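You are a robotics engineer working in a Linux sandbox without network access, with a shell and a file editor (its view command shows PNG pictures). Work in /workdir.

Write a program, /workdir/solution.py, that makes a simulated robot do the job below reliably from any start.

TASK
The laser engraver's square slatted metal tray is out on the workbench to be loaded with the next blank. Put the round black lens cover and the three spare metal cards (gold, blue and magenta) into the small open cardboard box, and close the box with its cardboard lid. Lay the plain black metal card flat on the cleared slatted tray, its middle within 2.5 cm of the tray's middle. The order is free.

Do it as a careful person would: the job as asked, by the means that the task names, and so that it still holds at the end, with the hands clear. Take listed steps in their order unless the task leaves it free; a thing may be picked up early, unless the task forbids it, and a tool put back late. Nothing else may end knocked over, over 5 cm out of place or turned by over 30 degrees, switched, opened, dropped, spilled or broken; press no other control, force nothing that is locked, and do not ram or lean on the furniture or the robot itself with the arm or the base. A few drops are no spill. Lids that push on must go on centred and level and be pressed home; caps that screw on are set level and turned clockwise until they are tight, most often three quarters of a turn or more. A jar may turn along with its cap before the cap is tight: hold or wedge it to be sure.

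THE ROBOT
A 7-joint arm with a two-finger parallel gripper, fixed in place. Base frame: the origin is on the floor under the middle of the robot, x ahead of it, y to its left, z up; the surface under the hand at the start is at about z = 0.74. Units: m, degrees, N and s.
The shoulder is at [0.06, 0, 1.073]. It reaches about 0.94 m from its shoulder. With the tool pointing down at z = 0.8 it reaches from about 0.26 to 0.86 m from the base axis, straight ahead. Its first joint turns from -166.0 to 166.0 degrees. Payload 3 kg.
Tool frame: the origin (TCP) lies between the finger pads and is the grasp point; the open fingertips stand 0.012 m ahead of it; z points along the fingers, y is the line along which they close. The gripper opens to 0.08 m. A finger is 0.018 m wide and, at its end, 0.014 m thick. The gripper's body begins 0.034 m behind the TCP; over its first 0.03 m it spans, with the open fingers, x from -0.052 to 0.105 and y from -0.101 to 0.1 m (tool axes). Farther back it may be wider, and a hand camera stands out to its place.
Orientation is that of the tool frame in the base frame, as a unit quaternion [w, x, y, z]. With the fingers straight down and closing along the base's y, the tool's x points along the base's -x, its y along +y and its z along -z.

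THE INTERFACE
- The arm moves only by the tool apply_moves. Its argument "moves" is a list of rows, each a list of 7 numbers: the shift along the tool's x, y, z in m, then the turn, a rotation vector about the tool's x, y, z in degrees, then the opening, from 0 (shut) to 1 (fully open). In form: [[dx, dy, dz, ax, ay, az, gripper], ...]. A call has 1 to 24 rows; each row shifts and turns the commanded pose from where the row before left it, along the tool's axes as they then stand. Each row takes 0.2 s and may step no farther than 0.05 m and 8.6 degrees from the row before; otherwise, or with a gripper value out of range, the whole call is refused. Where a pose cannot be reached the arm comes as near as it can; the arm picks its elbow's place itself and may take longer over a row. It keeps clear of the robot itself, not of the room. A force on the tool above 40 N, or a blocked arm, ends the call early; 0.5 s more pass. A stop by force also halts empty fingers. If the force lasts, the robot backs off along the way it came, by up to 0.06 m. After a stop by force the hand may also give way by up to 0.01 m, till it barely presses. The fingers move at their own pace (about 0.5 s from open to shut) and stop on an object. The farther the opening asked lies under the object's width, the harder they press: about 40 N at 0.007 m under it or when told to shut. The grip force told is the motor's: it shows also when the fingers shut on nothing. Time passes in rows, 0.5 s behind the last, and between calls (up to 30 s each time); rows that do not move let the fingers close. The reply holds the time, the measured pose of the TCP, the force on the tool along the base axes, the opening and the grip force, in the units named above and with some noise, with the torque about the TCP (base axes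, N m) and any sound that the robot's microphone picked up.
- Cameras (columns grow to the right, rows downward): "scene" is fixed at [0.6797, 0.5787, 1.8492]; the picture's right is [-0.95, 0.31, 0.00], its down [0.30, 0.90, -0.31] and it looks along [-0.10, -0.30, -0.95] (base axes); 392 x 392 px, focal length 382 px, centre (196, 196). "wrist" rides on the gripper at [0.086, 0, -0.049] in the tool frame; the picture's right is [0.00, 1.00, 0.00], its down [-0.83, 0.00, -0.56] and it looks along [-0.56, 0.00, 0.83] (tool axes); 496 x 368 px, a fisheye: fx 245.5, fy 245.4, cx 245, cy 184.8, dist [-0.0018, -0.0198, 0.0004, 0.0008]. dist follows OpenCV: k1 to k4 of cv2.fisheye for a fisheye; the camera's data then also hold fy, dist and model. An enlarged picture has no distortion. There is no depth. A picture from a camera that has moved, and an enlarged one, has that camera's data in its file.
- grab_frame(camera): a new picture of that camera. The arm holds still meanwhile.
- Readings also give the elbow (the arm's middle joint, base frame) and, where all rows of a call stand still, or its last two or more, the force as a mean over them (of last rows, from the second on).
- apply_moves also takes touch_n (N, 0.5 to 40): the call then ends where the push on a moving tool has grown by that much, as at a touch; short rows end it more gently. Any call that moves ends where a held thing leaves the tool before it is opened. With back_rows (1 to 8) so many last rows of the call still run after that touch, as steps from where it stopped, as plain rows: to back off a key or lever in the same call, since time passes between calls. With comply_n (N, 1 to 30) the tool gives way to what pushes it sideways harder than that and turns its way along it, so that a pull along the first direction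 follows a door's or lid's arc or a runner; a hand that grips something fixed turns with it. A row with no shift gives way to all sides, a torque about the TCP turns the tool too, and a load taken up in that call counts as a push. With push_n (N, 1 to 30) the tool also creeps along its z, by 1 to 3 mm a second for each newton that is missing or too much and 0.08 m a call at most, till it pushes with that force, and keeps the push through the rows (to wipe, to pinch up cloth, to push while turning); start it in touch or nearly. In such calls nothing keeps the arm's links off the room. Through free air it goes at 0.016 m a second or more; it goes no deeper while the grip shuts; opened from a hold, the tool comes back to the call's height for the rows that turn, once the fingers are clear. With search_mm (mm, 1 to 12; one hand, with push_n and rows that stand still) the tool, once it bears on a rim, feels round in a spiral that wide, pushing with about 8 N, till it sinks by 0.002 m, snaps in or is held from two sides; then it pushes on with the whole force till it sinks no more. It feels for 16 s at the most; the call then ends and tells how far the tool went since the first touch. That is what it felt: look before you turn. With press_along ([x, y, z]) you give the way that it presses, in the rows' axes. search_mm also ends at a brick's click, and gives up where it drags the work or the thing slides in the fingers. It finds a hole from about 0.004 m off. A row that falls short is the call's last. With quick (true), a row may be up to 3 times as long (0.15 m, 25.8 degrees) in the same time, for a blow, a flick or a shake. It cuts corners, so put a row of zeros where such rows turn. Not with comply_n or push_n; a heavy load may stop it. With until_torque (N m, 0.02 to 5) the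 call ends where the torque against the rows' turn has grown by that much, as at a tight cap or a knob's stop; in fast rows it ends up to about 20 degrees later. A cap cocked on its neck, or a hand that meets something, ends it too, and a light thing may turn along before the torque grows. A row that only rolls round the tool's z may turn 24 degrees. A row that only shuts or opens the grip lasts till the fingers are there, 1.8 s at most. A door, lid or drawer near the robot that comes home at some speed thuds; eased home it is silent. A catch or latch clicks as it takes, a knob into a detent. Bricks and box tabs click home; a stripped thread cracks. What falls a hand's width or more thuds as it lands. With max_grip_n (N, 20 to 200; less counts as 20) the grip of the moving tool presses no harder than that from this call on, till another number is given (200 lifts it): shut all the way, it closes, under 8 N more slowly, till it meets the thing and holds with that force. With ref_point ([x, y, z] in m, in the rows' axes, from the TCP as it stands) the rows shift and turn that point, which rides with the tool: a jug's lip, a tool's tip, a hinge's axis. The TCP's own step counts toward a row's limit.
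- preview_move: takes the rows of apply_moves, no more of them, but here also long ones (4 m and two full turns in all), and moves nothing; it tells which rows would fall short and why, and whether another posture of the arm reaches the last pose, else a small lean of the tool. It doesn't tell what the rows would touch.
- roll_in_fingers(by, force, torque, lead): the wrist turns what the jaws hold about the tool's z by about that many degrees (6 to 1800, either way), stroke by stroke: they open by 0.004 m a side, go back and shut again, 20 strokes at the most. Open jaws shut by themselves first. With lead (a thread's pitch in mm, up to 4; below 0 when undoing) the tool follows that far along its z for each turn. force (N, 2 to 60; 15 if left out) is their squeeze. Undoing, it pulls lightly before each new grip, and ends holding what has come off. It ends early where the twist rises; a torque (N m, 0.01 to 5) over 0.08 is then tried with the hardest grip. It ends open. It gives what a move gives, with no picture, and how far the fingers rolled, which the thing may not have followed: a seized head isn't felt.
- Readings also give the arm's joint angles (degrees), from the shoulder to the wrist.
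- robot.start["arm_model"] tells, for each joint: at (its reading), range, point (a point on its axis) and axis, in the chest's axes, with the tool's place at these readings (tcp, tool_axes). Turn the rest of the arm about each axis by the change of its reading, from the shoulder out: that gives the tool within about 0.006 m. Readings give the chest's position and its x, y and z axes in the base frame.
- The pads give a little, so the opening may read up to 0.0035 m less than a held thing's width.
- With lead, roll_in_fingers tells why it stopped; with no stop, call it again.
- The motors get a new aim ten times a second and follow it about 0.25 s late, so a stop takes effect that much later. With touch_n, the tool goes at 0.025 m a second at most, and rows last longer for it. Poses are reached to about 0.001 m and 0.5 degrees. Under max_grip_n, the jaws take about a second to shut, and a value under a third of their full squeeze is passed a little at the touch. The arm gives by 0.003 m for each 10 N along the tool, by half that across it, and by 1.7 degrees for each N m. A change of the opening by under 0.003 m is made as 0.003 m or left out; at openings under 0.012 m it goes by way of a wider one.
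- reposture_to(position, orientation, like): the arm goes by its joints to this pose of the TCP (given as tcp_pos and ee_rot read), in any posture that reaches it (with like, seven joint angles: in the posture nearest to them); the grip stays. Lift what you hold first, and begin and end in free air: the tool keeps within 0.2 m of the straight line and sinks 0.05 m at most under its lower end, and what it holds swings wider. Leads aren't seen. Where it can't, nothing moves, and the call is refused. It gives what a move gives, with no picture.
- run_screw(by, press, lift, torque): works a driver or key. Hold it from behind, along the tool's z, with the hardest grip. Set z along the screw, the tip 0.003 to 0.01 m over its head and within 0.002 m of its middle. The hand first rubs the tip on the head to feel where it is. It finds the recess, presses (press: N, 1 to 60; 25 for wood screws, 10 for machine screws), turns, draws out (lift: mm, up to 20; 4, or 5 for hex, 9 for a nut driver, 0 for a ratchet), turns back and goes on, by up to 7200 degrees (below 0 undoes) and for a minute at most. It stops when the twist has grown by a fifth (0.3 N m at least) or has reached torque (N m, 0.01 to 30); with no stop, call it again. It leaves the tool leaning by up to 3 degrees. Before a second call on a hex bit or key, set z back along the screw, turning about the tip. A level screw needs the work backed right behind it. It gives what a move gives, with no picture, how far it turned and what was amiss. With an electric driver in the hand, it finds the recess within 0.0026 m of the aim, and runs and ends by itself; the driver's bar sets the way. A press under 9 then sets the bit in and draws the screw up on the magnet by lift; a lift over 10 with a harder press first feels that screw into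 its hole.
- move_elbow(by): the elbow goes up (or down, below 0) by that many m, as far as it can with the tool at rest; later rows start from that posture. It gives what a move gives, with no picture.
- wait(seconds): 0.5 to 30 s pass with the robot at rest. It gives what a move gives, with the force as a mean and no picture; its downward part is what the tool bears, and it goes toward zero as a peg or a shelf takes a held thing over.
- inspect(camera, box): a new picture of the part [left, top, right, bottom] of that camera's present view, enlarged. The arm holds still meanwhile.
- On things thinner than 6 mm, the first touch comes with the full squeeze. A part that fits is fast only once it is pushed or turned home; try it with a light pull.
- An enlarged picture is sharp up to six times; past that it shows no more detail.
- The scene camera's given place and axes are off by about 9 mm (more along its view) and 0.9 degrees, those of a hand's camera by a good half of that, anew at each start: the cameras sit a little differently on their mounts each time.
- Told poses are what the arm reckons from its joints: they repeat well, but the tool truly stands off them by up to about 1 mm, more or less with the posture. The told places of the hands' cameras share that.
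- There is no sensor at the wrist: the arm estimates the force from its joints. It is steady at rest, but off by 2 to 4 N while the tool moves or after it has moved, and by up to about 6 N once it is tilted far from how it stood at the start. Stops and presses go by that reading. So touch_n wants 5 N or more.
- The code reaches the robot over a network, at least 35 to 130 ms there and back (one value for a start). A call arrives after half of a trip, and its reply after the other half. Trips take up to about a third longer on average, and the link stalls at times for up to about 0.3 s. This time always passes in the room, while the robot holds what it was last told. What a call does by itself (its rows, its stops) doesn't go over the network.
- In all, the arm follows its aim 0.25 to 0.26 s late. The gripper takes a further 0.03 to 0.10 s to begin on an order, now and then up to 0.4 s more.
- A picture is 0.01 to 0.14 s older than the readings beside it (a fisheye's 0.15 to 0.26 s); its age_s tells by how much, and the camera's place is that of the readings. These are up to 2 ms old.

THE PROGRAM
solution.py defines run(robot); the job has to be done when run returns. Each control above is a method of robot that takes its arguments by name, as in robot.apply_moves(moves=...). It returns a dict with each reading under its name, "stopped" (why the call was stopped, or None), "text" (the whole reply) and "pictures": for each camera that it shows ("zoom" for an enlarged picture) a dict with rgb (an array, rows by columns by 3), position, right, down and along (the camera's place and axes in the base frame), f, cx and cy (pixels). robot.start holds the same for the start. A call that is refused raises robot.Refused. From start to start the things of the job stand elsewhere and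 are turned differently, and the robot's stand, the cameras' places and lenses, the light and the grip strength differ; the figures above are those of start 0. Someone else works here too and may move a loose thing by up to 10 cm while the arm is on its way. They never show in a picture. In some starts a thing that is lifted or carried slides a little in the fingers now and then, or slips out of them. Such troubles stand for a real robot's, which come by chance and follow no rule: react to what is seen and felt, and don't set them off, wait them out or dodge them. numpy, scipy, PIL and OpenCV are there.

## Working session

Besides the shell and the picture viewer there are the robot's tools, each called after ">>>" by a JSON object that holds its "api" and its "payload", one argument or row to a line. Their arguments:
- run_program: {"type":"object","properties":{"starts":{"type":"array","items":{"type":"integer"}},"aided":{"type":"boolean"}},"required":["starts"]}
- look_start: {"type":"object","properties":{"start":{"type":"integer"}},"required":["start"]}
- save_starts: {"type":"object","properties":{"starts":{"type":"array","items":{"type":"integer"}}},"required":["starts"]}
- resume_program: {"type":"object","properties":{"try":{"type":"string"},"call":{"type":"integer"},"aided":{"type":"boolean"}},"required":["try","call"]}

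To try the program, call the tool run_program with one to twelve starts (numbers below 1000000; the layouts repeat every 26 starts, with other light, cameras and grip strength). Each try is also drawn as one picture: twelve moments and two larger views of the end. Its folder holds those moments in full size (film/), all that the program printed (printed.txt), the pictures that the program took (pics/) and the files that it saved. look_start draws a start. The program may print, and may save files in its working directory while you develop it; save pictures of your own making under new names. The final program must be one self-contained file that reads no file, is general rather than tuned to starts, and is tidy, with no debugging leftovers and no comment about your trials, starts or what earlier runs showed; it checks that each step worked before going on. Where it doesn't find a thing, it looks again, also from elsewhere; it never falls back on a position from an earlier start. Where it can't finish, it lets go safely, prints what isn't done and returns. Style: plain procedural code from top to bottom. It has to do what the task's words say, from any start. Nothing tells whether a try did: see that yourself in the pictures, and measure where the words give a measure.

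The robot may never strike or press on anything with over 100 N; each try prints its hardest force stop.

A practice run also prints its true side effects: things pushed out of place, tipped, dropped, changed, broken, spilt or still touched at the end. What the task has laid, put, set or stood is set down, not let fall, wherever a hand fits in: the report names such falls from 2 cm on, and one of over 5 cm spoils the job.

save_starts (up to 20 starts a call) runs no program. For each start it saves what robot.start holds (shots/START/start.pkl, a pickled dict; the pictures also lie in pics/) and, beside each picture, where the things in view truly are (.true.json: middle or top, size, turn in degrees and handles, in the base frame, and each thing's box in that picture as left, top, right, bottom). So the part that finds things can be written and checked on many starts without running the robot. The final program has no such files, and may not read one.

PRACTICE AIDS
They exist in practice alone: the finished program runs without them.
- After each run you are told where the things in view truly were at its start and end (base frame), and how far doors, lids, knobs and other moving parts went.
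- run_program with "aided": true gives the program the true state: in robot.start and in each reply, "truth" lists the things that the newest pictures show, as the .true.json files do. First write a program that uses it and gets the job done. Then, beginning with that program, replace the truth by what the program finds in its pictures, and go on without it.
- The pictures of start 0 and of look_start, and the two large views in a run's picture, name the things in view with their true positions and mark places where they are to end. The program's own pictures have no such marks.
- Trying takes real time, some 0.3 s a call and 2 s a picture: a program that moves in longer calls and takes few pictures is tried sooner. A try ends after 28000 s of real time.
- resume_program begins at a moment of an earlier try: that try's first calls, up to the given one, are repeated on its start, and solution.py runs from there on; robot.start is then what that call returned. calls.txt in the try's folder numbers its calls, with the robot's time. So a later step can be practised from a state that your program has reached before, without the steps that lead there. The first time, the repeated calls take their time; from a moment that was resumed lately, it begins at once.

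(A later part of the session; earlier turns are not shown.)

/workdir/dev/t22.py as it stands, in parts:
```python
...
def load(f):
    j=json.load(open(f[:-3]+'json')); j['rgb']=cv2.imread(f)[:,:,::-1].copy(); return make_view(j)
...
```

>>> {"api": "run_program", "payload": {
  "starts": [2028,2029,2030,2031,2032,2033,2034,2035,2036,2037,2038,2039]
}}

```text
start 2028: the program ran to its end; ended at 423 s after 275 calls; force stops 1, the hardest at 40 N; side effects: none; picture: runs/049_start2028/film.png
truly, at the start (base frame, m): black lens cover middle [0.53, 0.25, 0.759], turned -90.0 degrees; small mailing box middle [0.808, 0.074, 0.757], turned -166.0 degrees; metal card middle [0.452, 0.706, 0.74], turned 173.0 degrees; metal card middle [0.569, 0.099, 0.74], turned -66.0 degrees; metal card middle [0.447, -0.142, 0.74], turned 75.0 degrees; mailing box lid middle [0.596, -0.115, 0.748], turned -64.0 degrees; metal card middle [0.565, 0.522, 0.74], turned -90.0 degrees; slatted laser bed top [0.53, 0.25, 0.755], turned -89.0 degrees; slatted aluminium tray middle [0.53, 0.25, 0.747], turned -90.0 degrees
truly, at the end (base frame, m): small mailing box middle [0.816, 0.07, 0.757], turned -165.0 degrees; mailing box lid middle [0.816, 0.07, 0.771], turned -75.0 degrees; metal card middle [0.525, 0.247, 0.755], turned -92.0 degrees; slatted laser bed top [0.53, 0.251, 0.755], turned -89.0 degrees; slatted aluminium tray middle [0.53, 0.251, 0.747], turned -90.0 degrees
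truly, parts that move: amber laser shield slides from 0 (shut) to 165 (open) mm: 165 at the start, 165 to 165 on the way, 165 at the end; laser stop button slides from 0 (shut) to 5 (open) mm: 0 at the start, 0 to 0 on the way, 0 at the end
Trying again: the arm stopped in row 5: the held thing left the tool; the commanded pose is now the measured one
Trying again: the arm stopped in row 9: the held thing left the tool; the commanded pose is now the measured one
Done.

start 2029: the program ran to its end; ended at 371 s after 234 calls; force stops 0; side effects: none; picture: runs/049_start2029/film.png
truly, at the start (base frame, m): black lens cover middle [0.375, 0.516, 0.759], turned -45.0 degrees; small mailing box middle [0.608, 0.509, 0.757], turned -45.0 degrees; metal card middle [0.12, 0.627, 0.74], turned 30.0 degrees; metal card middle [0.517, 0.301, 0.74], turned 62.0 degrees; metal card middle [0.672, 0.19, 0.74], turned 33.0 degrees; mailing box lid middle [0.73, 0.357, 0.748], turned -74.0 degrees; metal card middle [0.172, 0.767, 0.74], turned -45.0 degrees; slatted laser bed top [0.375, 0.516, 0.755], turned -44.0 degrees; slatted aluminium tray middle [0.375, 0.516, 0.747], turned -45.0 degrees
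truly, at the end (base frame, m): small mailing box middle [0.613, 0.507, 0.757], turned -45.0 degrees; mailing box lid middle [0.613, 0.508, 0.771], turned -45.0 degrees; metal card middle [0.375, 0.508, 0.755], turned -46.0 degrees; slatted laser bed top [0.375, 0.516, 0.755], turned -44.0 degrees; slatted aluminium tray middle [0.375, 0.516, 0.747], turned -45.0 degrees
truly, parts that move: amber laser shield slides from 0 (shut) to 165 (open) mm: 165 at the start, 165 to 165 on the way, 165 at the end; laser power switch turns from -12 (shut) to 12 (open) degrees: 12 at the start, 12 to 12 on the way, 12 at the end; laser stop button slides from 0 (shut) to 5 (open) mm: 0 at the start, 0 to 0 on the way, 0 at the end
Done.

start 2030: the program ran to its end; ended at 408 s after 269 calls; force stops 0; side effects: none; picture: runs/049_start2030/film.png
truly, at the start (base frame, m): black lens cover middle [0.268, 0.552, 0.759], turned -45.0 degrees; small mailing box middle [0.631, 0.52, 0.757], turned 48.0 degrees; metal card middle [0.004, 0.843, 0.74], turned -122.0 degrees; metal card middle [0.311, 0.403, 0.74], turned -127.0 degrees; metal card middle [0.455, 0.369, 0.74], turned -10.0 degrees; mailing box lid middle [0.556, 0.241, 0.748], turned -72.0 degrees; metal card middle [0.303, 0.688, 0.74], turned -45.0 degrees; slatted laser bed top [0.268, 0.552, 0.755], turned -44.0 degrees; slatted aluminium tray middle [0.268, 0.552, 0.747], turned -45.0 degrees
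truly, at the end (base frame, m): small mailing box middle [0.64, 0.516, 0.757], turned 48.0 degrees; mailing box lid middle [0.64, 0.516, 0.771], turned -42.0 degrees; metal card middle [0.266, 0.549, 0.755], turned -44.0 degrees; slatted laser bed top [0.269, 0.551, 0.755], turned -44.0 degrees; slatted aluminium tray middle [0.269, 0.551, 0.747], turned -45.0 degrees
truly, parts that move: amber laser shield slides from 0 (shut) to 165 (open) mm: 165 at the start, 165 to 165 on the way, 165 at the end
Trying again: the fingers found no room beside what they were to push
Done.

start 2031: the program ran to its end; ended at 421 s after 269 calls; force stops 0; side effects: none; picture: runs/049_start2031/film.png
truly, at the start (base frame, m): black lens cover middle [0.375, 0.516, 0.759], turned -45.0 degrees; small mailing box middle [0.631, 0.504, 0.757], turned -22.0 degrees; metal card middle [0.016, 0.841, 0.74], turned -66.0 degrees; metal card middle [0.563, 0.272, 0.74], turned -35.0 degrees; metal card middle [0.649, 0.216, 0.74], turned -118.0 degrees; mailing box lid middle [0.764, 0.301, 0.748], turned -45.0 degrees; metal card middle [0.218, 0.75, 0.74], turned -45.0 degrees; slatted laser bed top [0.375, 0.516, 0.755], turned -44.0 degrees; slatted aluminium tray middle [0.375, 0.516, 0.747], turned -45.0 degrees; grey spacer middle [0.498, 0.687, 0.748], turned -45.0 degrees
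truly, at the end (base frame, m): small mailing box middle [0.642, 0.513, 0.757], turned -23.0 degrees; mailing box lid middle [0.642, 0.514, 0.771], turned -23.0 degrees; metal card middle [0.376, 0.509, 0.755], turned -46.0 degrees; slatted laser bed top [0.375, 0.516, 0.755], turned -44.0 degrees; slatted aluminium tray middle [0.375, 0.516, 0.747], turned -45.0 degrees
truly, parts that move: amber laser shield slides from 0 (shut) to 165 (open) mm: 165 at the start, 165 to 165 on the way, 165 at the end; laser stop button slides from 0 (shut) to 5 (open) mm: 0 at the start, 0 to 0 on the way, 0 at the end
Done.

start 2032: the program ran to its end; ended at 368 s after 245 calls; force stops 0; side effects: none; picture: runs/049_start2032/film.png
truly, at the start (base frame, m): black lens cover middle [0.63, 0.15, 0.759], turned -90.0 degrees; small mailing box middle [0.849, -0.058, 0.757], turned 167.0 degrees; metal card middle [0.74, 0.465, 0.74], turned -167.0 degrees; metal card middle [0.62, 0.033, 0.74], turned -102.0 degrees; metal card middle [0.652, -0.134, 0.74], turned -95.0 degrees; mailing box lid middle [0.71, -0.28, 0.748], turned -33.0 degrees; metal card middle [0.594, 0.369, 0.74], turned -90.0 degrees; slatted laser bed top [0.63, 0.15, 0.755], turned -89.0 degrees; slatted aluminium tray middle [0.63, 0.15, 0.747], turned -90.0 degrees
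truly, at the end (base frame, m): small mailing box middle [0.851, -0.064, 0.757], turned 167.0 degrees; mailing box lid middle [0.851, -0.064, 0.771], turned -13.0 degrees; metal card middle [0.625, 0.149, 0.755], turned -90.0 degrees; slatted laser bed top [0.63, 0.149, 0.755], turned -89.0 degrees; slatted aluminium tray middle [0.63, 0.149, 0.747], turned -90.0 degrees
truly, parts that move: amber laser shield slides from 0 (shut) to 165 (open) mm: 165 at the start, 165 to 165 on the way, 165 at the end; laser stop button slides from 0 (shut) to 5 (open) mm: 0 at the start, 0 to 0 on the way, 0 at the end
Done.

start 2033: the program ran to its end; ended at 439 s after 293 calls; force stops 0; side effects: none; picture: runs/049_start2033/film.png
truly, at the start (base frame, m): black lens cover middle [0.63, 0.15, 0.759], turned -90.0 degrees; small mailing box middle [0.809, -0.109, 0.757], turned 137.0 degrees; metal card middle [0.721, 0.557, 0.74], turned 33.0 degrees; metal card middle [0.556, 0.008, 0.74], turned -68.0 degrees; metal card middle [0.602, -0.102, 0.74], turned -163.0 degrees; mailing box lid middle [0.595, -0.242, 0.748], turned -96.0 degrees; metal card middle [0.543, 0.344, 0.74], turned -90.0 degrees; slatted laser bed top [0.63, 0.15, 0.755], turned -89.0 degrees; slatted aluminium tray middle [0.63, 0.15, 0.747], turned -90.0 degrees
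truly, at the end (base frame, m): small mailing box middle [0.813, -0.102, 0.757], turned 136.0 degrees; mailing box lid middle [0.813, -0.101, 0.771], turned -44.0 degrees; metal card middle [0.627, 0.152, 0.755], turned -90.0 degrees; slatted laser bed top [0.63, 0.15, 0.755], turned -90.0 degrees; slatted aluminium tray middle [0.63, 0.15, 0.747], turned -90.0 degrees
truly, parts that move: amber laser shield slides from 0 (shut) to 165 (open) mm: 165 at the start, 165 to 165 on the way, 165 at the end; laser stop button slides from 0 (shut) to 5 (open) mm: 0 at the start, 0 to 0 on the way, 0 at the end
Trying again: the arm stopped in row 3: the held thing left the tool; the commanded pose is now the measured one
Done.

start 2034: the program ran to its end; ended at 429 s after 271 calls; force stops 0; side effects: none; picture: runs/049_start2034/film.png
truly, at the start (base frame, m): black lens cover middle [0.304, 0.516, 0.759], turned -45.0 degrees; small mailing box middle [0.643, 0.532, 0.757], turned -59.0 degrees; metal card middle [0.227, 0.621, 0.74], turned -163.0 degrees; metal card middle [0.363, 0.392, 0.74], turned -116.0 degrees; metal card middle [0.511, 0.424, 0.74], turned -119.0 degrees; mailing box lid middle [0.587, 0.255, 0.748], turned 17.0 degrees; metal card middle [0.291, 0.706, 0.74], turned -45.0 degrees; slatted laser bed top [0.304, 0.516, 0.755], turned -44.0 degrees; slatted aluminium tray middle [0.304, 0.516, 0.747], turned -45.0 degrees
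truly, at the end (base frame, m): small mailing box middle [0.653, 0.533, 0.757], turned -60.0 degrees; mailing box lid middle [0.654, 0.533, 0.771], turned 30.0 degrees; metal card middle [0.301, 0.512, 0.755], turned -44.0 degrees; slatted laser bed top [0.304, 0.516, 0.755], turned -44.0 degrees; slatted aluminium tray middle [0.304, 0.516, 0.747], turned -45.0 degrees
truly, parts that move: amber laser shield slides from 0 (shut) to 165 (open) mm: 165 at the start, 165 to 165 on the way, 165 at the end; laser stop button slides from 0 (shut) to 5 (open) mm: 0 at the start, 0 to 0 on the way, 0 at the end; laser power switch turns from -12 (shut) to 12 (open) degrees: 12 at the start, 12 to 12 on the way, 12 at the end
Trying again: the arm stopped in row 3: the held thing left the tool; the commanded pose is now the measured one
Trying again: the lid has slid in the fingers
Done.

start 2035: the program ran to its end; ended at 573 s after 358 calls; force stops 0; side effects: none; picture: runs/049_start2035/film.png
truly, at the start (base frame, m): black lens cover middle [0.587, -0.304, 0.759], turned -135.0 degrees; small mailing box middle [0.576, -0.579, 0.757], turned -67.0 degrees; metal card middle [0.929, -0.017, 0.74], turned 112.0 degrees; metal card middle [0.426, -0.411, 0.74], turned -167.0 degrees; metal card middle [0.253, -0.614, 0.74], turned 170.0 degrees; mailing box lid middle [0.386, -0.703, 0.748], turned -113.0 degrees; metal card middle [0.807, -0.19, 0.74], turned -135.0 degrees; slatted laser bed top [0.587, -0.304, 0.755], turned -134.0 degrees; slatted aluminium tray middle [0.587, -0.304, 0.747], turned -135.0 degrees
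truly, at the end (base frame, m): small mailing box middle [0.574, -0.575, 0.757], turned -67.0 degrees; mailing box lid middle [0.574, -0.575, 0.771], turned -68.0 degrees; metal card middle [0.585, -0.3, 0.755], turned -136.0 degrees; slatted laser bed top [0.588, -0.303, 0.755], turned -134.0 degrees; slatted aluminium tray middle [0.588, -0.303, 0.747], turned -135.0 degrees
truly, parts that move: amber laser shield slides from 0 (shut) to 165 (open) mm: 165 at the start, 165 to 165 on the way, 165 at the end; laser stop button slides from 0 (shut) to 5 (open) mm: 0 at the start, 0 to 0 on the way, 0 at the end
Trying again: the arm stopped in row 7: the held thing left the tool; the commanded pose is now the measured one
Trying again: the blue card has tilted in the fingers
Trying again: the arm stopped in row 3: the held thing left the tool; the commanded pose is now the measured one
Trying again: the arm stopped in row 5: the held thing left the tool; the commanded pose is now the measured one
Trying again: the arm stopped in row 6: the held thing left the tool; the commanded pose is now the measured one
Done.

start 2036: the program ran to its end; ended at 405 s after 254 calls; force stops 1, the hardest at 40 N; side effects: none; picture: runs/049_start2036/film.png
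truly, at the start (base frame, m): black lens cover middle [0.339, 0.41, 0.759], turned -45.0 degrees; small mailing box middle [0.634, 0.442, 0.757], turned 140.0 degrees; metal card middle [0.082, 0.792, 0.74], turned 62.0 degrees; metal card middle [0.448, 0.274, 0.74], turned 111.0 degrees; metal card middle [0.485, 0.16, 0.74], turned 73.0 degrees; mailing box lid middle [0.652, 0.214, 0.748], turned -146.0 degrees; metal card middle [0.143, 0.701, 0.74], turned -45.0 degrees; slatted laser bed top [0.339, 0.41, 0.755], turned -44.0 degrees; slatted aluminium tray middle [0.339, 0.41, 0.747], turned -45.0 degrees; grey spacer middle [0.462, 0.581, 0.748], turned -45.0 degrees; grey spacer middle [0.504, 0.622, 0.748], turned -45.0 degrees
truly, at the end (base frame, m): small mailing box middle [0.643, 0.441, 0.757], turned 141.0 degrees; mailing box lid middle [0.643, 0.441, 0.771], turned -130.0 degrees; metal card middle [0.337, 0.409, 0.755], turned -44.0 degrees; slatted laser bed top [0.339, 0.41, 0.755], turned -44.0 degrees; slatted aluminium tray middle [0.339, 0.41, 0.747], turned -45.0 degrees; grey spacer middle [0.462, 0.581, 0.748], turned -45.0 degrees
truly, parts that move: amber laser shield slides from 0 (shut) to 165 (open) mm: 165 at the start, 165 to 165 on the way, 165 at the end; laser power switch turns from -12 (shut) to 12 (open) degrees: 12 at the start, 12 to 12 on the way, 12 at the end; laser stop button slides from 0 (shut) to 5 (open) mm: 0 at the start, 0 to 0 on the way, 0 at the end
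Done.

start 2037: the program ran to its end; ended at 444 s after 288 calls; force stops 0; side effects: none; picture: runs/049_start2037/film.png
truly, at the start (base frame, m): black lens cover middle [0.339, 0.34, 0.759], turned -45.0 degrees; small mailing box middle [0.701, 0.38, 0.757], turned -30.0 degrees; metal card middle [0.085, 0.571, 0.74], turned -5.0 degrees; metal card middle [0.495, 0.214, 0.74], turned 155.0 degrees; metal card middle [0.462, 0.096, 0.74], turned -153.0 degrees; mailing box lid middle [0.668, 0.046, 0.748], turned -111.0 degrees; metal card middle [0.256, 0.447, 0.74], turned -45.0 degrees; slatted laser bed top [0.339, 0.34, 0.755], turned -44.0 degrees; slatted aluminium tray middle [0.339, 0.34, 0.747], turned -45.0 degrees; grey spacer middle [0.462, 0.51, 0.748], turned -45.0 degrees; grey spacer middle [0.504, 0.552, 0.748], turned -45.0 degrees
truly, at the end (base frame, m): small mailing box middle [0.7, 0.384, 0.757], turned -29.0 degrees; mailing box lid middle [0.7, 0.385, 0.771], turned -119.0 degrees; metal card middle [0.335, 0.34, 0.755], turned -45.0 degrees; slatted laser bed top [0.339, 0.34, 0.755], turned -44.0 degrees; slatted aluminium tray middle [0.339, 0.34, 0.747], turned -45.0 degrees; grey spacer middle [0.462, 0.51, 0.748], turned -45.0 degrees; grey spacer middle [0.504, 0.552, 0.748], turned -45.0 degrees
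truly, parts that move: amber laser shield slides from 0 (shut) to 165 (open) mm: 165 at the start, 165 to 165 on the way, 165 at the end; laser stop button slides from 0 (shut) to 5 (open) mm: 0 at the start, 0 to 0 on the way, 0 at the end
Trying again: the arm stopped in row 3: the held thing left the tool; the commanded pose is now the measured one
Trying again: the arm stopped in row 7: the held thing left the tool; the commanded pose is now the measured one
Trying again: the arm stopped in row 12: the held thing left the tool; the commanded pose is now the measured one
Done.

start 2038: the program ran to its end; ended at 470 s after 301 calls; force stops 0; side effects: none; picture: runs/049_start2038/film.png
truly, at the start (base frame, m): black lens cover middle [0.339, 0.481, 0.759], turned -45.0 degrees; small mailing box middle [0.636, 0.469, 0.757], turned 110.0 degrees; metal card middle [0.246, 0.625, 0.74], turned 102.0 degrees; metal card middle [0.53, 0.26, 0.74], turned 105.0 degrees; metal card middle [0.578, 0.141, 0.74], turned 165.0 degrees; mailing box lid middle [0.729, 0.24, 0.748], turned -21.0 degrees; metal card middle [0.0, 0.717, 0.74], turned -45.0 degrees; slatted laser bed top [0.339, 0.481, 0.755], turned -44.0 degrees; slatted aluminium tray middle [0.339, 0.481, 0.747], turned -45.0 degrees
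truly, at the end (base frame, m): small mailing box middle [0.629, 0.477, 0.757], turned 110.0 degrees; mailing box lid middle [0.628, 0.477, 0.771], turned 20.0 degrees; metal card middle [0.336, 0.476, 0.755], turned -46.0 degrees; slatted laser bed top [0.339, 0.481, 0.755], turned -44.0 degrees; slatted aluminium tray middle [0.339, 0.481, 0.747], turned -45.0 degrees
truly, parts that move: amber laser shield slides from 0 (shut) to 165 (open) mm: 165 at the start, 165 to 165 on the way, 165 at the end; laser stop button slides from 0 (shut) to 5 (open) mm: 0 at the start, 0 to 0 on the way, 0 at the end
Trying again: the arm stopped in row 3: the held thing left the tool; the commanded pose is now the measured one
Done.

start 2039: the program ran to its end; ended at 343 s after 232 calls; force stops 0; side effects: none; picture: runs/049_start2039/film.png
truly, at the start (base frame, m): black lens cover middle [0.269, 0.481, 0.759], turned -45.0 degrees; small mailing box middle [0.642, 0.502, 0.757], turned -45.0 degrees; metal card middle [0.076, 0.662, 0.74], turned -119.0 degrees; metal card middle [0.327, 0.334, 0.74], turned -70.0 degrees; metal card middle [0.41, 0.29, 0.74], turned -72.0 degrees; mailing box lid middle [0.584, 0.235, 0.748], turned 45.0 degrees; metal card middle [0.18, 0.719, 0.74], turned -45.0 degrees; slatted laser bed top [0.269, 0.481, 0.755], turned -44.0 degrees
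truly, at the end (base frame, m): small mailing box middle [0.648, 0.5, 0.757], turned -46.0 degrees; mailing box lid middle [0.648, 0.501, 0.771], turned 44.0 degrees; metal card middle [0.267, 0.476, 0.755], turned -46.0 degrees; slatted laser bed top [0.268, 0.481, 0.755], turned -44.0 degrees; slatted aluminium tray middle [0.268, 0.481, 0.747], turned -45.0 degrees
truly, parts that move: amber laser shield slides from 0 (shut) to 165 (open) mm: 165 at the start, 165 to 165 on the way, 165 at the end; laser power switch turns from -12 (shut) to 12 (open) degrees: 12 at the start, 12 to 12 on the way, 12 at the end; laser stop button slides from 0 (shut) to 5 (open) mm: 0 at the start, 0 to 0 on the way, 0 at the end
Done.
```

>>> {"api": "run_program", "payload": {
  "starts": [2040,2041,2042,2043,2044,2045,2046,2047,2048,2049,2050,2051]
}}

```text
start 2040: the program ran to its end; ended at 405 s after 267 calls; force stops 0; side effects: none; picture: runs/050_start2040/film.png
truly, at the start (base frame, m): black lens cover middle [0.63, 0.15, 0.759], turned -90.0 degrees; small mailing box middle [0.866, -0.083, 0.757], turned 83.0 degrees; metal card middle [0.552, 0.633, 0.74], turned 119.0 degrees; metal card middle [0.708, 0.029, 0.74], turned 122.0 degrees; metal card middle [0.59, -0.266, 0.74], turned -73.0 degrees; mailing box lid middle [0.633, -0.123, 0.748], turned 89.0 degrees; metal card middle [0.676, 0.349, 0.74], turned -90.0 degrees; slatted laser bed top [0.63, 0.15, 0.755], turned -89.0 degrees
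truly, at the end (base frame, m): small mailing box middle [0.859, -0.089, 0.757], turned 83.0 degrees; mailing box lid middle [0.859, -0.089, 0.771], turned 83.0 degrees; metal card middle [0.626, 0.15, 0.755], turned -90.0 degrees; slatted laser bed top [0.63, 0.151, 0.755], turned -89.0 degrees; slatted aluminium tray middle [0.63, 0.151, 0.747], turned -90.0 degrees
truly, parts that move: amber laser shield slides from 0 (shut) to 165 (open) mm: 165 at the start, 165 to 165 on the way, 165 at the end; laser stop button slides from 0 (shut) to 5 (open) mm: 0 at the start, 0 to 0 on the way, 0 at the end
Trying again: the arm stopped in row 8: the held thing left the tool; the commanded pose is now the measured one
Done.

start 2041: the program ran to its end; ended at 416 s after 284 calls; force stops 0; side effects: none; picture: runs/050_start2041/film.png
truly, at the start (base frame, m): black lens cover middle [0.339, 0.552, 0.759], turned -45.0 degrees; small mailing box middle [0.649, 0.525, 0.757], turned 101.0 degrees; metal card middle [0.275, 0.74, 0.74], turned -177.0 degrees; metal card middle [0.402, 0.351, 0.74], turned -123.0 degrees; metal card middle [0.708, 0.349, 0.74], turned -145.0 degrees; mailing box lid middle [0.621, 0.246, 0.748], turned 44.0 degrees; metal card middle [0.193, 0.603, 0.74], turned -45.0 degrees; slatted laser bed top [0.339, 0.552, 0.755], turned -44.0 degrees; slatted aluminium tray middle [0.339, 0.552, 0.747], turned -45.0 degrees
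truly, at the end (base frame, m): small mailing box middle [0.645, 0.527, 0.757], turned 101.0 degrees; mailing box lid middle [0.644, 0.528, 0.771], turned 101.0 degrees; metal card middle [0.334, 0.548, 0.755], turned -46.0 degrees; slatted laser bed top [0.339, 0.552, 0.755], turned -44.0 degrees; slatted aluminium tray middle [0.339, 0.552, 0.747], turned -45.0 degrees
truly, parts that move: amber laser shield slides from 0 (shut) to 165 (open) mm: 165 at the start, 165 to 165 on the way, 165 at the end; laser stop button slides from 0 (shut) to 5 (open) mm: 0 at the start, 0 to 0 on the way, 0 at the end
Trying again: the arm stopped in row 7: the held thing left the tool; the commanded pose is now the measured one
Done.

start 2042: the program ran to its end; ended at 473 s after 316 calls; force stops 0; side effects: none; picture: runs/050_start2042/film.png
truly, at the start (base frame, m): black lens cover middle [0.339, 0.552, 0.759], turned -45.0 degrees; small mailing box middle [0.63, 0.557, 0.757], turned 24.0 degrees; metal card middle [0.038, 0.851, 0.74], turned 101.0 degrees; metal card middle [0.468, 0.413, 0.74], turned 42.0 degrees; metal card middle [0.54, 0.28, 0.74], turned 121.0 degrees; mailing box lid middle [0.715, 0.279, 0.748], turned -49.0 degrees; metal card middle [0.203, 0.704, 0.74], turned -45.0 degrees; slatted laser bed top [0.339, 0.552, 0.755], turned -44.0 degrees; slatted aluminium tray middle [0.339, 0.552, 0.747], turned -45.0 degrees
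truly, at the end (base frame, m): small mailing box middle [0.63, 0.558, 0.757], turned 24.0 degrees; mailing box lid middle [0.629, 0.559, 0.771], turned -66.0 degrees; metal card middle [0.34, 0.55, 0.755], turned -46.0 degrees; slatted laser bed top [0.339, 0.553, 0.755], turned -44.0 degrees; slatted aluminium tray middle [0.339, 0.553, 0.747], turned -45.0 degrees
truly, parts that move: amber laser shield slides from 0 (shut) to 165 (open) mm: 165 at the start, 165 to 165 on the way, 165 at the end; laser stop button slides from 0 (shut) to 5 (open) mm: 0 at the start, 0 to 0 on the way, 0 at the end
Trying again: the arm stopped in row 5: the held thing left the tool; the commanded pose is now the measured one
Trying again: the arm stopped in row 6: the held thing left the tool; the commanded pose is now the measured one
Trying again: the arm stopped in row 4: the held thing left the tool; the commanded pose is now the measured one
Trying again: the arm stopped in row 4: the held thing left the tool; the commanded pose is now the measured one
Done.

start 2043: the program ran to its end; ended at 369 s after 251 calls; force stops 0; side effects: none; picture: runs/050_start2043/film.png
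truly, at the start (base frame, m): black lens cover middle [0.269, 0.481, 0.759], turned -45.0 degrees; small mailing box middle [0.541, 0.452, 0.757], turned -128.0 degrees; metal card middle [0.118, 0.815, 0.74], turned -95.0 degrees; metal card middle [0.32, 0.308, 0.74], turned -136.0 degrees; metal card middle [0.476, 0.25, 0.74], turned 146.0 degrees; mailing box lid middle [0.661, 0.255, 0.748], turned -62.0 degrees; metal card middle [0.098, 0.525, 0.74], turned -45.0 degrees; slatted laser bed top [0.269, 0.481, 0.755], turned -44.0 degrees; slatted aluminium tray middle [0.269, 0.481, 0.747], turned -45.0 degrees; grey spacer middle [0.392, 0.651, 0.748], turned -45.0 degrees; grey spacer middle [0.433, 0.693, 0.748], turned -45.0 degrees; amber laser shield middle [0.811, 0.563, 1.06], slid to 0.165 (shut 0.0, open 0.165)
truly, at the end (base frame, m): small mailing box middle [0.547, 0.452, 0.757], turned -128.0 degrees; mailing box lid middle [0.548, 0.452, 0.771], turned -38.0 degrees; metal card middle [0.268, 0.476, 0.755], turned -46.0 degrees; slatted laser bed top [0.269, 0.481, 0.755], turned -44.0 degrees; slatted aluminium tray middle [0.269, 0.481, 0.747], turned -45.0 degrees; grey spacer middle [0.392, 0.651, 0.748], turned -45.0 degrees
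truly, parts that move: amber laser shield slides from 0 (shut) to 165 (open) mm: 165 at the start, 165 to 165 on the way, 165 at the end; laser stop button slides from 0 (shut) to 5 (open) mm: 0 at the start, 0 to 0 on the way, 0 at the end
Trying again: the arm stopped in row 4: the held thing left the tool; the commanded pose is now the measured one
Done.

start 2044: the program ran to its end; ended at 468 s after 327 calls; force stops 1, the hardest at 40 N; side effects: none; picture: runs/050_start2044/film.png
truly, at the start (base frame, m): black lens cover middle [0.375, 0.587, 0.759], turned -45.0 degrees; small mailing box middle [0.679, 0.58, 0.757], turned -68.0 degrees; metal card middle [0.132, 0.706, 0.74], turned 25.0 degrees; metal card middle [0.475, 0.385, 0.74], turned 121.0 degrees; metal card middle [0.569, 0.334, 0.74], turned -40.0 degrees; mailing box lid middle [0.742, 0.389, 0.748], turned -45.0 degrees; metal card middle [0.295, 0.829, 0.74], turned -45.0 degrees; slatted laser bed top [0.375, 0.587, 0.755], turned -44.0 degrees
truly, at the end (base frame, m): small mailing box middle [0.671, 0.579, 0.757], turned -69.0 degrees; mailing box lid middle [0.672, 0.58, 0.771], turned 21.0 degrees; metal card middle [0.371, 0.582, 0.755], turned -46.0 degrees; slatted laser bed top [0.374, 0.587, 0.755], turned -44.0 degrees; slatted aluminium tray middle [0.374, 0.587, 0.747], turned -45.0 degrees
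truly, parts that move: amber laser shield slides from 0 (shut) to 165 (open) mm: 165 at the start, 165 to 165 on the way, 165 at the end
Trying again: the arm stopped in row 5: the held thing left the tool; the commanded pose is now the measured one
Trying again: the arm stopped in row 6: the held thing left the tool; the commanded pose is now the measured one
Done.

start 2045: the program ran to its end; ended at 672 s after 480 calls; force stops 0; side effects: none; picture: runs/050_start2045/film.png
truly, at the start (base frame, m): black lens cover middle [0.41, 0.552, 0.759], turned -45.0 degrees; small mailing box middle [0.803, 0.389, 0.757], turned 39.0 degrees; metal card middle [0.063, 0.776, 0.74], turned 123.0 degrees; metal card middle [0.465, 0.451, 0.74], turned -35.0 degrees; metal card middle [0.6, 0.323, 0.74], turned 108.0 degrees; mailing box lid middle [0.68, 0.203, 0.748], turned 139.0 degrees; metal card middle [0.33, 0.629, 0.74], turned -45.0 degrees; slatted laser bed top [0.41, 0.552, 0.755], turned -44.0 degrees; slatted aluminium tray middle [0.41, 0.552, 0.747], turned -45.0 degrees
truly, at the end (base frame, m): small mailing box middle [0.81, 0.389, 0.757], turned 35.0 degrees; mailing box lid middle [0.81, 0.39, 0.771], turned 125.0 degrees; metal card middle [0.407, 0.548, 0.755], turned -44.0 degrees; slatted laser bed top [0.41, 0.552, 0.755], turned -44.0 degrees; slatted aluminium tray middle [0.41, 0.552, 0.747], turned -45.0 degrees
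truly, parts that move: amber laser shield slides from 0 (shut) to 165 (open) mm: 165 at the start, 165 to 165 on the way, 165 at the end
Trying again: the arm stopped in row 4: the held thing left the tool; the commanded pose is now the measured one
Trying again: the arm stopped in row 3: the held thing left the tool; the commanded pose is now the measured one
Trying again: the arm stopped in row 4: the held thing left the tool; the commanded pose is now the measured one
Trying again: the arm stopped in row 5: the held thing left the tool; the commanded pose is now the measured one
Trying again: the arm stopped in row 12: the held thing left the tool; the commanded pose is now the measured one
Done.

start 2046: the program ran to its end; ended at 388 s after 267 calls; force stops 0; side effects: none; picture: runs/050_start2046/film.png
truly, at the start (base frame, m): black lens cover middle [0.304, 0.516, 0.759], turned -45.0 degrees; small mailing box middle [0.641, 0.561, 0.757], turned 114.0 degrees; metal card middle [0.234, 0.757, 0.74], turned 19.0 degrees; metal card middle [0.545, 0.407, 0.74], turned -44.0 degrees; metal card middle [0.419, 0.456, 0.74], turned -151.0 degrees; mailing box lid middle [0.67, 0.245, 0.748], turned -128.0 degrees; metal card middle [0.066, 0.654, 0.74], turned -45.0 degrees; slatted laser bed top [0.304, 0.516, 0.755], turned -44.0 degrees; slatted aluminium tray middle [0.304, 0.516, 0.747], turned -45.0 degrees
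truly, at the end (base frame, m): small mailing box middle [0.622, 0.558, 0.757], turned 114.0 degrees; mailing box lid middle [0.621, 0.558, 0.771], turned -66.0 degrees; metal card middle [0.301, 0.514, 0.755], turned -44.0 degrees; slatted laser bed top [0.303, 0.517, 0.755], turned -44.0 degrees; slatted aluminium tray middle [0.303, 0.517, 0.747], turned -45.0 degrees
truly, parts that move: amber laser shield slides from 0 (shut) to 165 (open) mm: 165 at the start, 165 to 165 on the way, 165 at the end; laser stop button slides from 0 (shut) to 5 (open) mm: 0 at the start, 0 to 0 on the way, 0 at the end; material dial turns from -50 (shut) to 50 (open) degrees: -50 at the start, -50 to -50 on the way, -50 at the end
Done.

start 2047: the program ran to its end; ended at 389 s after 259 calls; force stops 0; side effects: none; picture: runs/050_start2047/film.png
truly, at the start (base frame, m): black lens cover middle [0.304, 0.516, 0.759], turned -45.0 degrees; small mailing box middle [0.635, 0.584, 0.757], turned -114.0 degrees; metal card middle [0.147, 0.656, 0.74], turned 55.0 degrees; metal card middle [0.409, 0.449, 0.74], turned -132.0 degrees; metal card middle [0.551, 0.161, 0.74], turned 151.0 degrees; mailing box lid middle [0.704, 0.313, 0.748], turned -49.0 degrees; metal card middle [0.211, 0.615, 0.74], turned -45.0 degrees; slatted laser bed top [0.304, 0.516, 0.755], turned -44.0 degrees; slatted aluminium tray middle [0.304, 0.516, 0.747], turned -45.0 degrees
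truly, at the end (base frame, m): small mailing box middle [0.638, 0.58, 0.757], turned -114.0 degrees; mailing box lid middle [0.639, 0.58, 0.771], turned -24.0 degrees; metal card middle [0.301, 0.512, 0.755], turned -44.0 degrees; slatted laser bed top [0.304, 0.516, 0.755], turned -44.0 degrees; slatted aluminium tray middle [0.304, 0.516, 0.747], turned -45.0 degrees
truly, parts that move: amber laser shield slides from 0 (shut) to 165 (open) mm: 165 at the start, 165 to 165 on the way, 165 at the end; laser stop button slides from 0 (shut) to 5 (open) mm: 0 at the start, 0 to 0 on the way, 0 at the end
Done.

start 2048: the program ran to its end; ended at 562 s after 396 calls; force stops 7, the hardest at 40 N; side effects: slat tray was pushed out of place; picture: runs/050_start2048/film.png
truly, at the start (base frame, m): black lens cover middle [0.304, 0.587, 0.759], turned -45.0 degrees; small mailing box middle [0.664, 0.555, 0.757], turned -140.0 degrees; metal card middle [0.238, 0.702, 0.74], turned 70.0 degrees; metal card middle [0.424, 0.423, 0.74], turned -141.0 degrees; metal card middle [0.467, 0.354, 0.74], turned -45.0 degrees; mailing box lid middle [0.612, 0.341, 0.748], turned -40.0 degrees; metal card middle [0.306, 0.76, 0.74], turned -45.0 degrees; slatted laser bed top [0.304, 0.587, 0.755], turned -44.0 degrees
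truly, at the end (base frame, m): black lens cover middle [0.634, 0.53, 0.75], turned -72.0 degrees; small mailing box middle [0.645, 0.539, 0.757], turned -140.0 degrees; metal card middle [0.439, 0.386, 0.741], turned 20.0 degrees; metal card middle [0.634, 0.531, 0.745], turned -50.0 degrees; mailing box lid middle [0.612, 0.341, 0.748], turned -40.0 degrees; metal card middle [0.387, 0.464, 0.756], turned -62.0 degrees; slatted laser bed top [0.393, 0.463, 0.755], turned -62.0 degrees; slatted aluminium tray middle [0.393, 0.463, 0.748], turned -62.0 degrees
truly, parts that move: amber laser shield slides from 0 (shut) to 165 (open) mm: 165 at the start, 165 to 165 on the way, 165 at the end
Trying again: the arm stopped in row 3: the held thing left the tool; the commanded pose is now the measured one
Trying again: the arm stopped in row 16: the held thing left the tool; the commanded pose is now the measured one
Trying again: the arm stopped in row 2: the held thing left the tool; the commanded pose is now the measured one
Trying again: the arm stopped in row 2: the held thing left the tool; the commanded pose is now the measured one
Trying again: the arm stopped in row 2: the held thing left the tool; the commanded pose is now the measured one
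Trying again: the arm stopped in row 2: the held thing left the tool; the commanded pose is now the measured one
Trying again: the arm stopped in row 2: the held thing left the tool; the commanded pose is now the measured one
Trying again: the arm stopped in row 2: the held thing left the tool; the commanded pose is now the measured one
Trying again: the arm stopped in row 2: the held thing left the tool; the commanded pose is now the measured one
Trying again: the arm stopped in row 2: the held thing left the tool; the commanded pose is now the measured one
Trying again: the arm stopped in row 2: the held thing left the tool; the commanded pose is now the measured one
Not done: the gold card is not in the box; the box is not closed

start 2049: the program ran to its end; ended at 424 s after 293 calls; force stops 3, the hardest at 40 N; side effects: none; picture: runs/050_start2049/film.png
truly, at the start (base frame, m): black lens cover middle [0.339, 0.339, 0.759], turned -45.0 degrees; small mailing box middle [0.646, 0.346, 0.757], turned 157.0 degrees; metal card middle [0.152, 0.716, 0.74], turned 169.0 degrees; metal card middle [0.439, 0.192, 0.74], turned -16.0 degrees; metal card middle [0.502, 0.106, 0.74], turned -45.0 degrees; mailing box lid middle [0.629, 0.055, 0.748], turned -163.0 degrees; metal card middle [0.157, 0.382, 0.74], turned -45.0 degrees; slatted laser bed top [0.339, 0.339, 0.755], turned -44.0 degrees; slatted aluminium tray middle [0.339, 0.339, 0.747], turned -45.0 degrees
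truly, at the end (base frame, m): small mailing box middle [0.644, 0.357, 0.757], turned 157.0 degrees; mailing box lid middle [0.644, 0.358, 0.771], turned 157.0 degrees; metal card middle [0.339, 0.333, 0.755], turned -46.0 degrees; slatted laser bed top [0.339, 0.34, 0.755], turned -44.0 degrees; slatted aluminium tray middle [0.339, 0.34, 0.747], turned -45.0 degrees; grey spacer middle [0.462, 0.51, 0.748], turned -45.0 degrees; grey spacer middle [0.504, 0.552, 0.748], turned -45.0 degrees
truly, parts that move: amber laser shield slides from 0 (shut) to 165 (open) mm: 165 at the start, 165 to 165 on the way, 165 at the end; laser stop button slides from 0 (shut) to 5 (open) mm: 0 at the start, 0 to 0 on the way, 0 at the end
Trying again: the arm stopped in row 11: the held thing left the tool; the commanded pose is now the measured one
Trying again: the arm stopped in row 5: the held thing left the tool; the commanded pose is now the measured one
Done.

start 2050: the program ran to its end; ended at 291 s after 207 calls; force stops 0; side effects: none; picture: runs/050_start2050/film.png
truly, at the start (base frame, m): black lens cover middle [0.304, 0.516, 0.759], turned -45.0 degrees; small mailing box middle [0.561, 0.512, 0.757], turned -150.0 degrees; metal card middle [0.18, 0.785, 0.74], turned 146.0 degrees; metal card middle [0.395, 0.405, 0.74], turned -72.0 degrees; metal card middle [0.474, 0.367, 0.74], turned -30.0 degrees; mailing box lid middle [0.601, 0.228, 0.748], turned 103.0 degrees; metal card middle [0.187, 0.596, 0.74], turned -45.0 degrees; slatted laser bed top [0.304, 0.516, 0.755], turned -44.0 degrees; slatted aluminium tray middle [0.304, 0.516, 0.747], turned -45.0 degrees
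truly, at the end (base frame, m): small mailing box middle [0.565, 0.508, 0.757], turned -150.0 degrees; mailing box lid middle [0.565, 0.509, 0.771], turned 120.0 degrees; metal card middle [0.302, 0.511, 0.755], turned -44.0 degrees; slatted laser bed top [0.304, 0.516, 0.755], turned -44.0 degrees; slatted aluminium tray middle [0.304, 0.516, 0.747], turned -45.0 degrees
truly, parts that move: amber laser shield slides from 0 (shut) to 165 (open) mm: 165 at the start, 165 to 165 on the way, 165 at the end; laser stop button slides from 0 (shut) to 5 (open) mm: 0 at the start, 0 to 0 on the way, 0 at the end
Done.

start 2051: the program ran to its end; ended at 440 s after 295 calls; force stops 0; side effects: none; picture: runs/050_start2051/film.png
truly, at the start (base frame, m): black lens cover middle [0.375, 0.516, 0.759], turned -45.0 degrees; small mailing box middle [0.653, 0.512, 0.757], turned 119.0 degrees; metal card middle [0.074, 0.742, 0.74], turned -67.0 degrees; metal card middle [0.591, 0.236, 0.74], turned 47.0 degrees; metal card middle [0.512, 0.316, 0.74], turned -60.0 degrees; mailing box lid middle [0.701, 0.297, 0.748], turned 42.0 degrees; metal card middle [0.297, 0.635, 0.74], turned -45.0 degrees; slatted laser bed top [0.375, 0.516, 0.755], turned -44.0 degrees; slatted aluminium tray middle [0.375, 0.516, 0.747], turned -45.0 degrees; grey spacer middle [0.497, 0.687, 0.748], turned -45.0 degrees
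truly, at the end (base frame, m): small mailing box middle [0.657, 0.513, 0.757], turned 118.0 degrees; mailing box lid middle [0.657, 0.513, 0.771], turned 28.0 degrees; metal card middle [0.372, 0.513, 0.755], turned -46.0 degrees; slatted laser bed top [0.373, 0.517, 0.755], turned -44.0 degrees; slatted aluminium tray middle [0.373, 0.517, 0.747], turned -45.0 degrees
truly, parts that move: amber laser shield slides from 0 (shut) to 165 (open) mm: 165 at the start, 165 to 165 on the way, 165 at the end; laser stop button slides from 0 (shut) to 5 (open) mm: 0 at the start, 0 to 0 on the way, 0 at the end
Trying again: the arm stopped in row 6: the held thing left the tool; the commanded pose is now the measured one
Trying again: the arm stopped in row 3: the held thing left the tool; the commanded pose is now the measured one
Trying again: the arm stopped in row 3: the held thing left the tool; the commanded pose is now the measured one
Done.
```

View /workdir/runs/050_start2048/film.png

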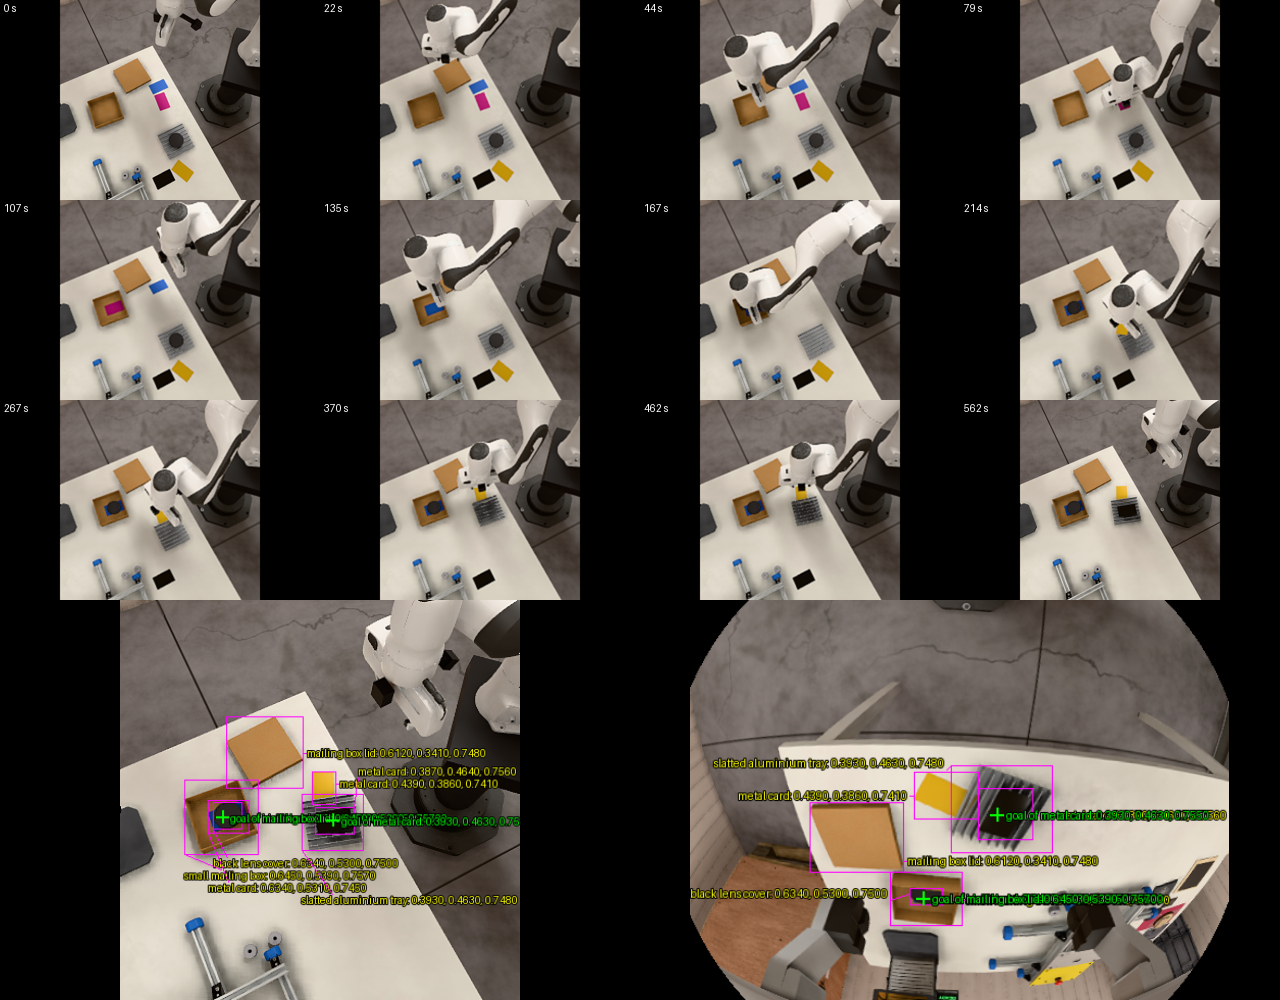

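```bash
cd /workdir && python3 - <<'E'
import glob,json,os
L=open('runs/050_start2048/calls.txt').read().split('\n')
print(' '.join(l.split()[0]+':'+l.split()[1] for l in L if 'grab' in l))
P=sorted(glob.glob('runs/050_start2048/pics/*.png')); print(len(P), ' '.join(os.path.basename(p)[:5] for p in P))
print(json.load(open(P[20][:-3]+'json')))
E
```

```text
2:3.0 3:3.1 5:5.4 7:7.8 8:7.9 10:14.6 12:16.7 14:18.7 16:21.8 18:24.9 20:28.1 22:31.0 33:44.5 35:47.2 48:67.7 50:70.3 61:90.1 63:91.8 72:103.0 74:104.8 76:107.4 87:122.8 89:124.4 98:135.3 100:136.8 102:139.7 104:141.2 114:157.2 116:158.5 126:170.7 128:172.2 130:175.5 144:198.6 146:201.2 148:202.8 150:205.8 153:211.0 163:224.5 165:226.1 167:229.1 170:234.2 180:250.3 190:265.2 200:281.1 213:300.9 215:303.7 225:319.7 239:340.1 241:342.7 255:363.7 257:366.3 271:386.8 273:389.4 287:409.8 289:412.4 303:432.8 305:435.4 319:455.5 321:458.1 335:478.1 337:480.7 350:499.4 352:501.3 354:503.9 356:505.4 358:508.3 369:525.7 371:527.2 373:530.1 393:558.3 395:559.8
73 000_s 000_w 002_w 003_s 005_w 007_w 008_s 011_w 013_w 015_w 018_w 020_w 023_w 025_w 039_w 041_w 058_w 060_w 074_w 076_w 087_w 089_w 092_w 105_w 107_w 118_w 120_w 122_w 124_w 136_w 139_w 150_w 152_w 154_w 170_w 173_w 175_w 177_w 180_w 191_w 194_w 196_w 199_w 210_w 221_w 233_w 247_w 249_w 260_w 275_w 277_w 292_w 294_w 309_w 311_w 326_w 328_w 343_w 345_w 360_w 362_w 377_w 379_w 393_w 395_w 397_w 399_w 401_w 413_w 415_w 417_w 438_w 440_w
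{'position': [0.5339, 0.4354, 0.9897], 'right': [-0.6811, 0.7322, -0.0001], 'down': [0.6046, 0.5624, 0.5642], 'along': [0.4131, 0.3842, -0.8256], 'f': 245.5, 'cx': 245.0, 'cy': 184.8, 'fy': 245.4, 'dist': [-0.0018, -0.0198, 0.0004, 0.0008], 'model': 'fisheye', 'age_s': 0.244}
```

```bash
cd /workdir && cat > dev/v6.py <<'E'
import sys,glob,cv2,numpy as np
ims=[]
for n in sys.argv[2:]:
    f=glob.glob('%s/pics/%03d_*.png'%(sys.argv[1],int(n)))[0]; im=cv2.resize(cv2.imread(f),(496,368))[:290,48:448].copy()
    cv2.putText(im,n,(4,16),0,0.55,(0,255,0),2); ims.append(im)
while len(ims)%3: ims.append(0*ims[0])
cv2.imwrite('/tmp/a.png',np.vstack([np.hstack(ims[i:i+3]) for i in range(0,len(ims),3)]))
E
python3 dev/v6.py runs/050_start2048 154 170 177 180 191 199 210 221 233; sed -n 130,153p runs/050_start2048/calls.txt | tr '\n' ';'
```

```text
130 175.5 s grab_frame;131 178.8 s apply_moves;132 179.8 s apply_moves;133 182.8 s apply_moves;134 184.4 s apply_moves;135 186.1 s apply_moves;136 186.8 s apply_moves;137 188.2 s apply_moves;138 189.4 s apply_moves;139 193.1 s apply_moves;140 193.9 s apply_moves;141 195.2 s apply_moves;142 196.4 s apply_moves;143 198.6 s apply_moves;144 198.6 s grab_frame;145 201.1 s apply_moves;146 201.2 s grab_frame;147 202.7 s apply_moves;148 202.8 s grab_frame;149 205.7 s apply_moves;150 205.8 s grab_frame;151 208.4 s apply_moves;152 210.9 s apply_moves;153 211.0 s grab_frame;
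```

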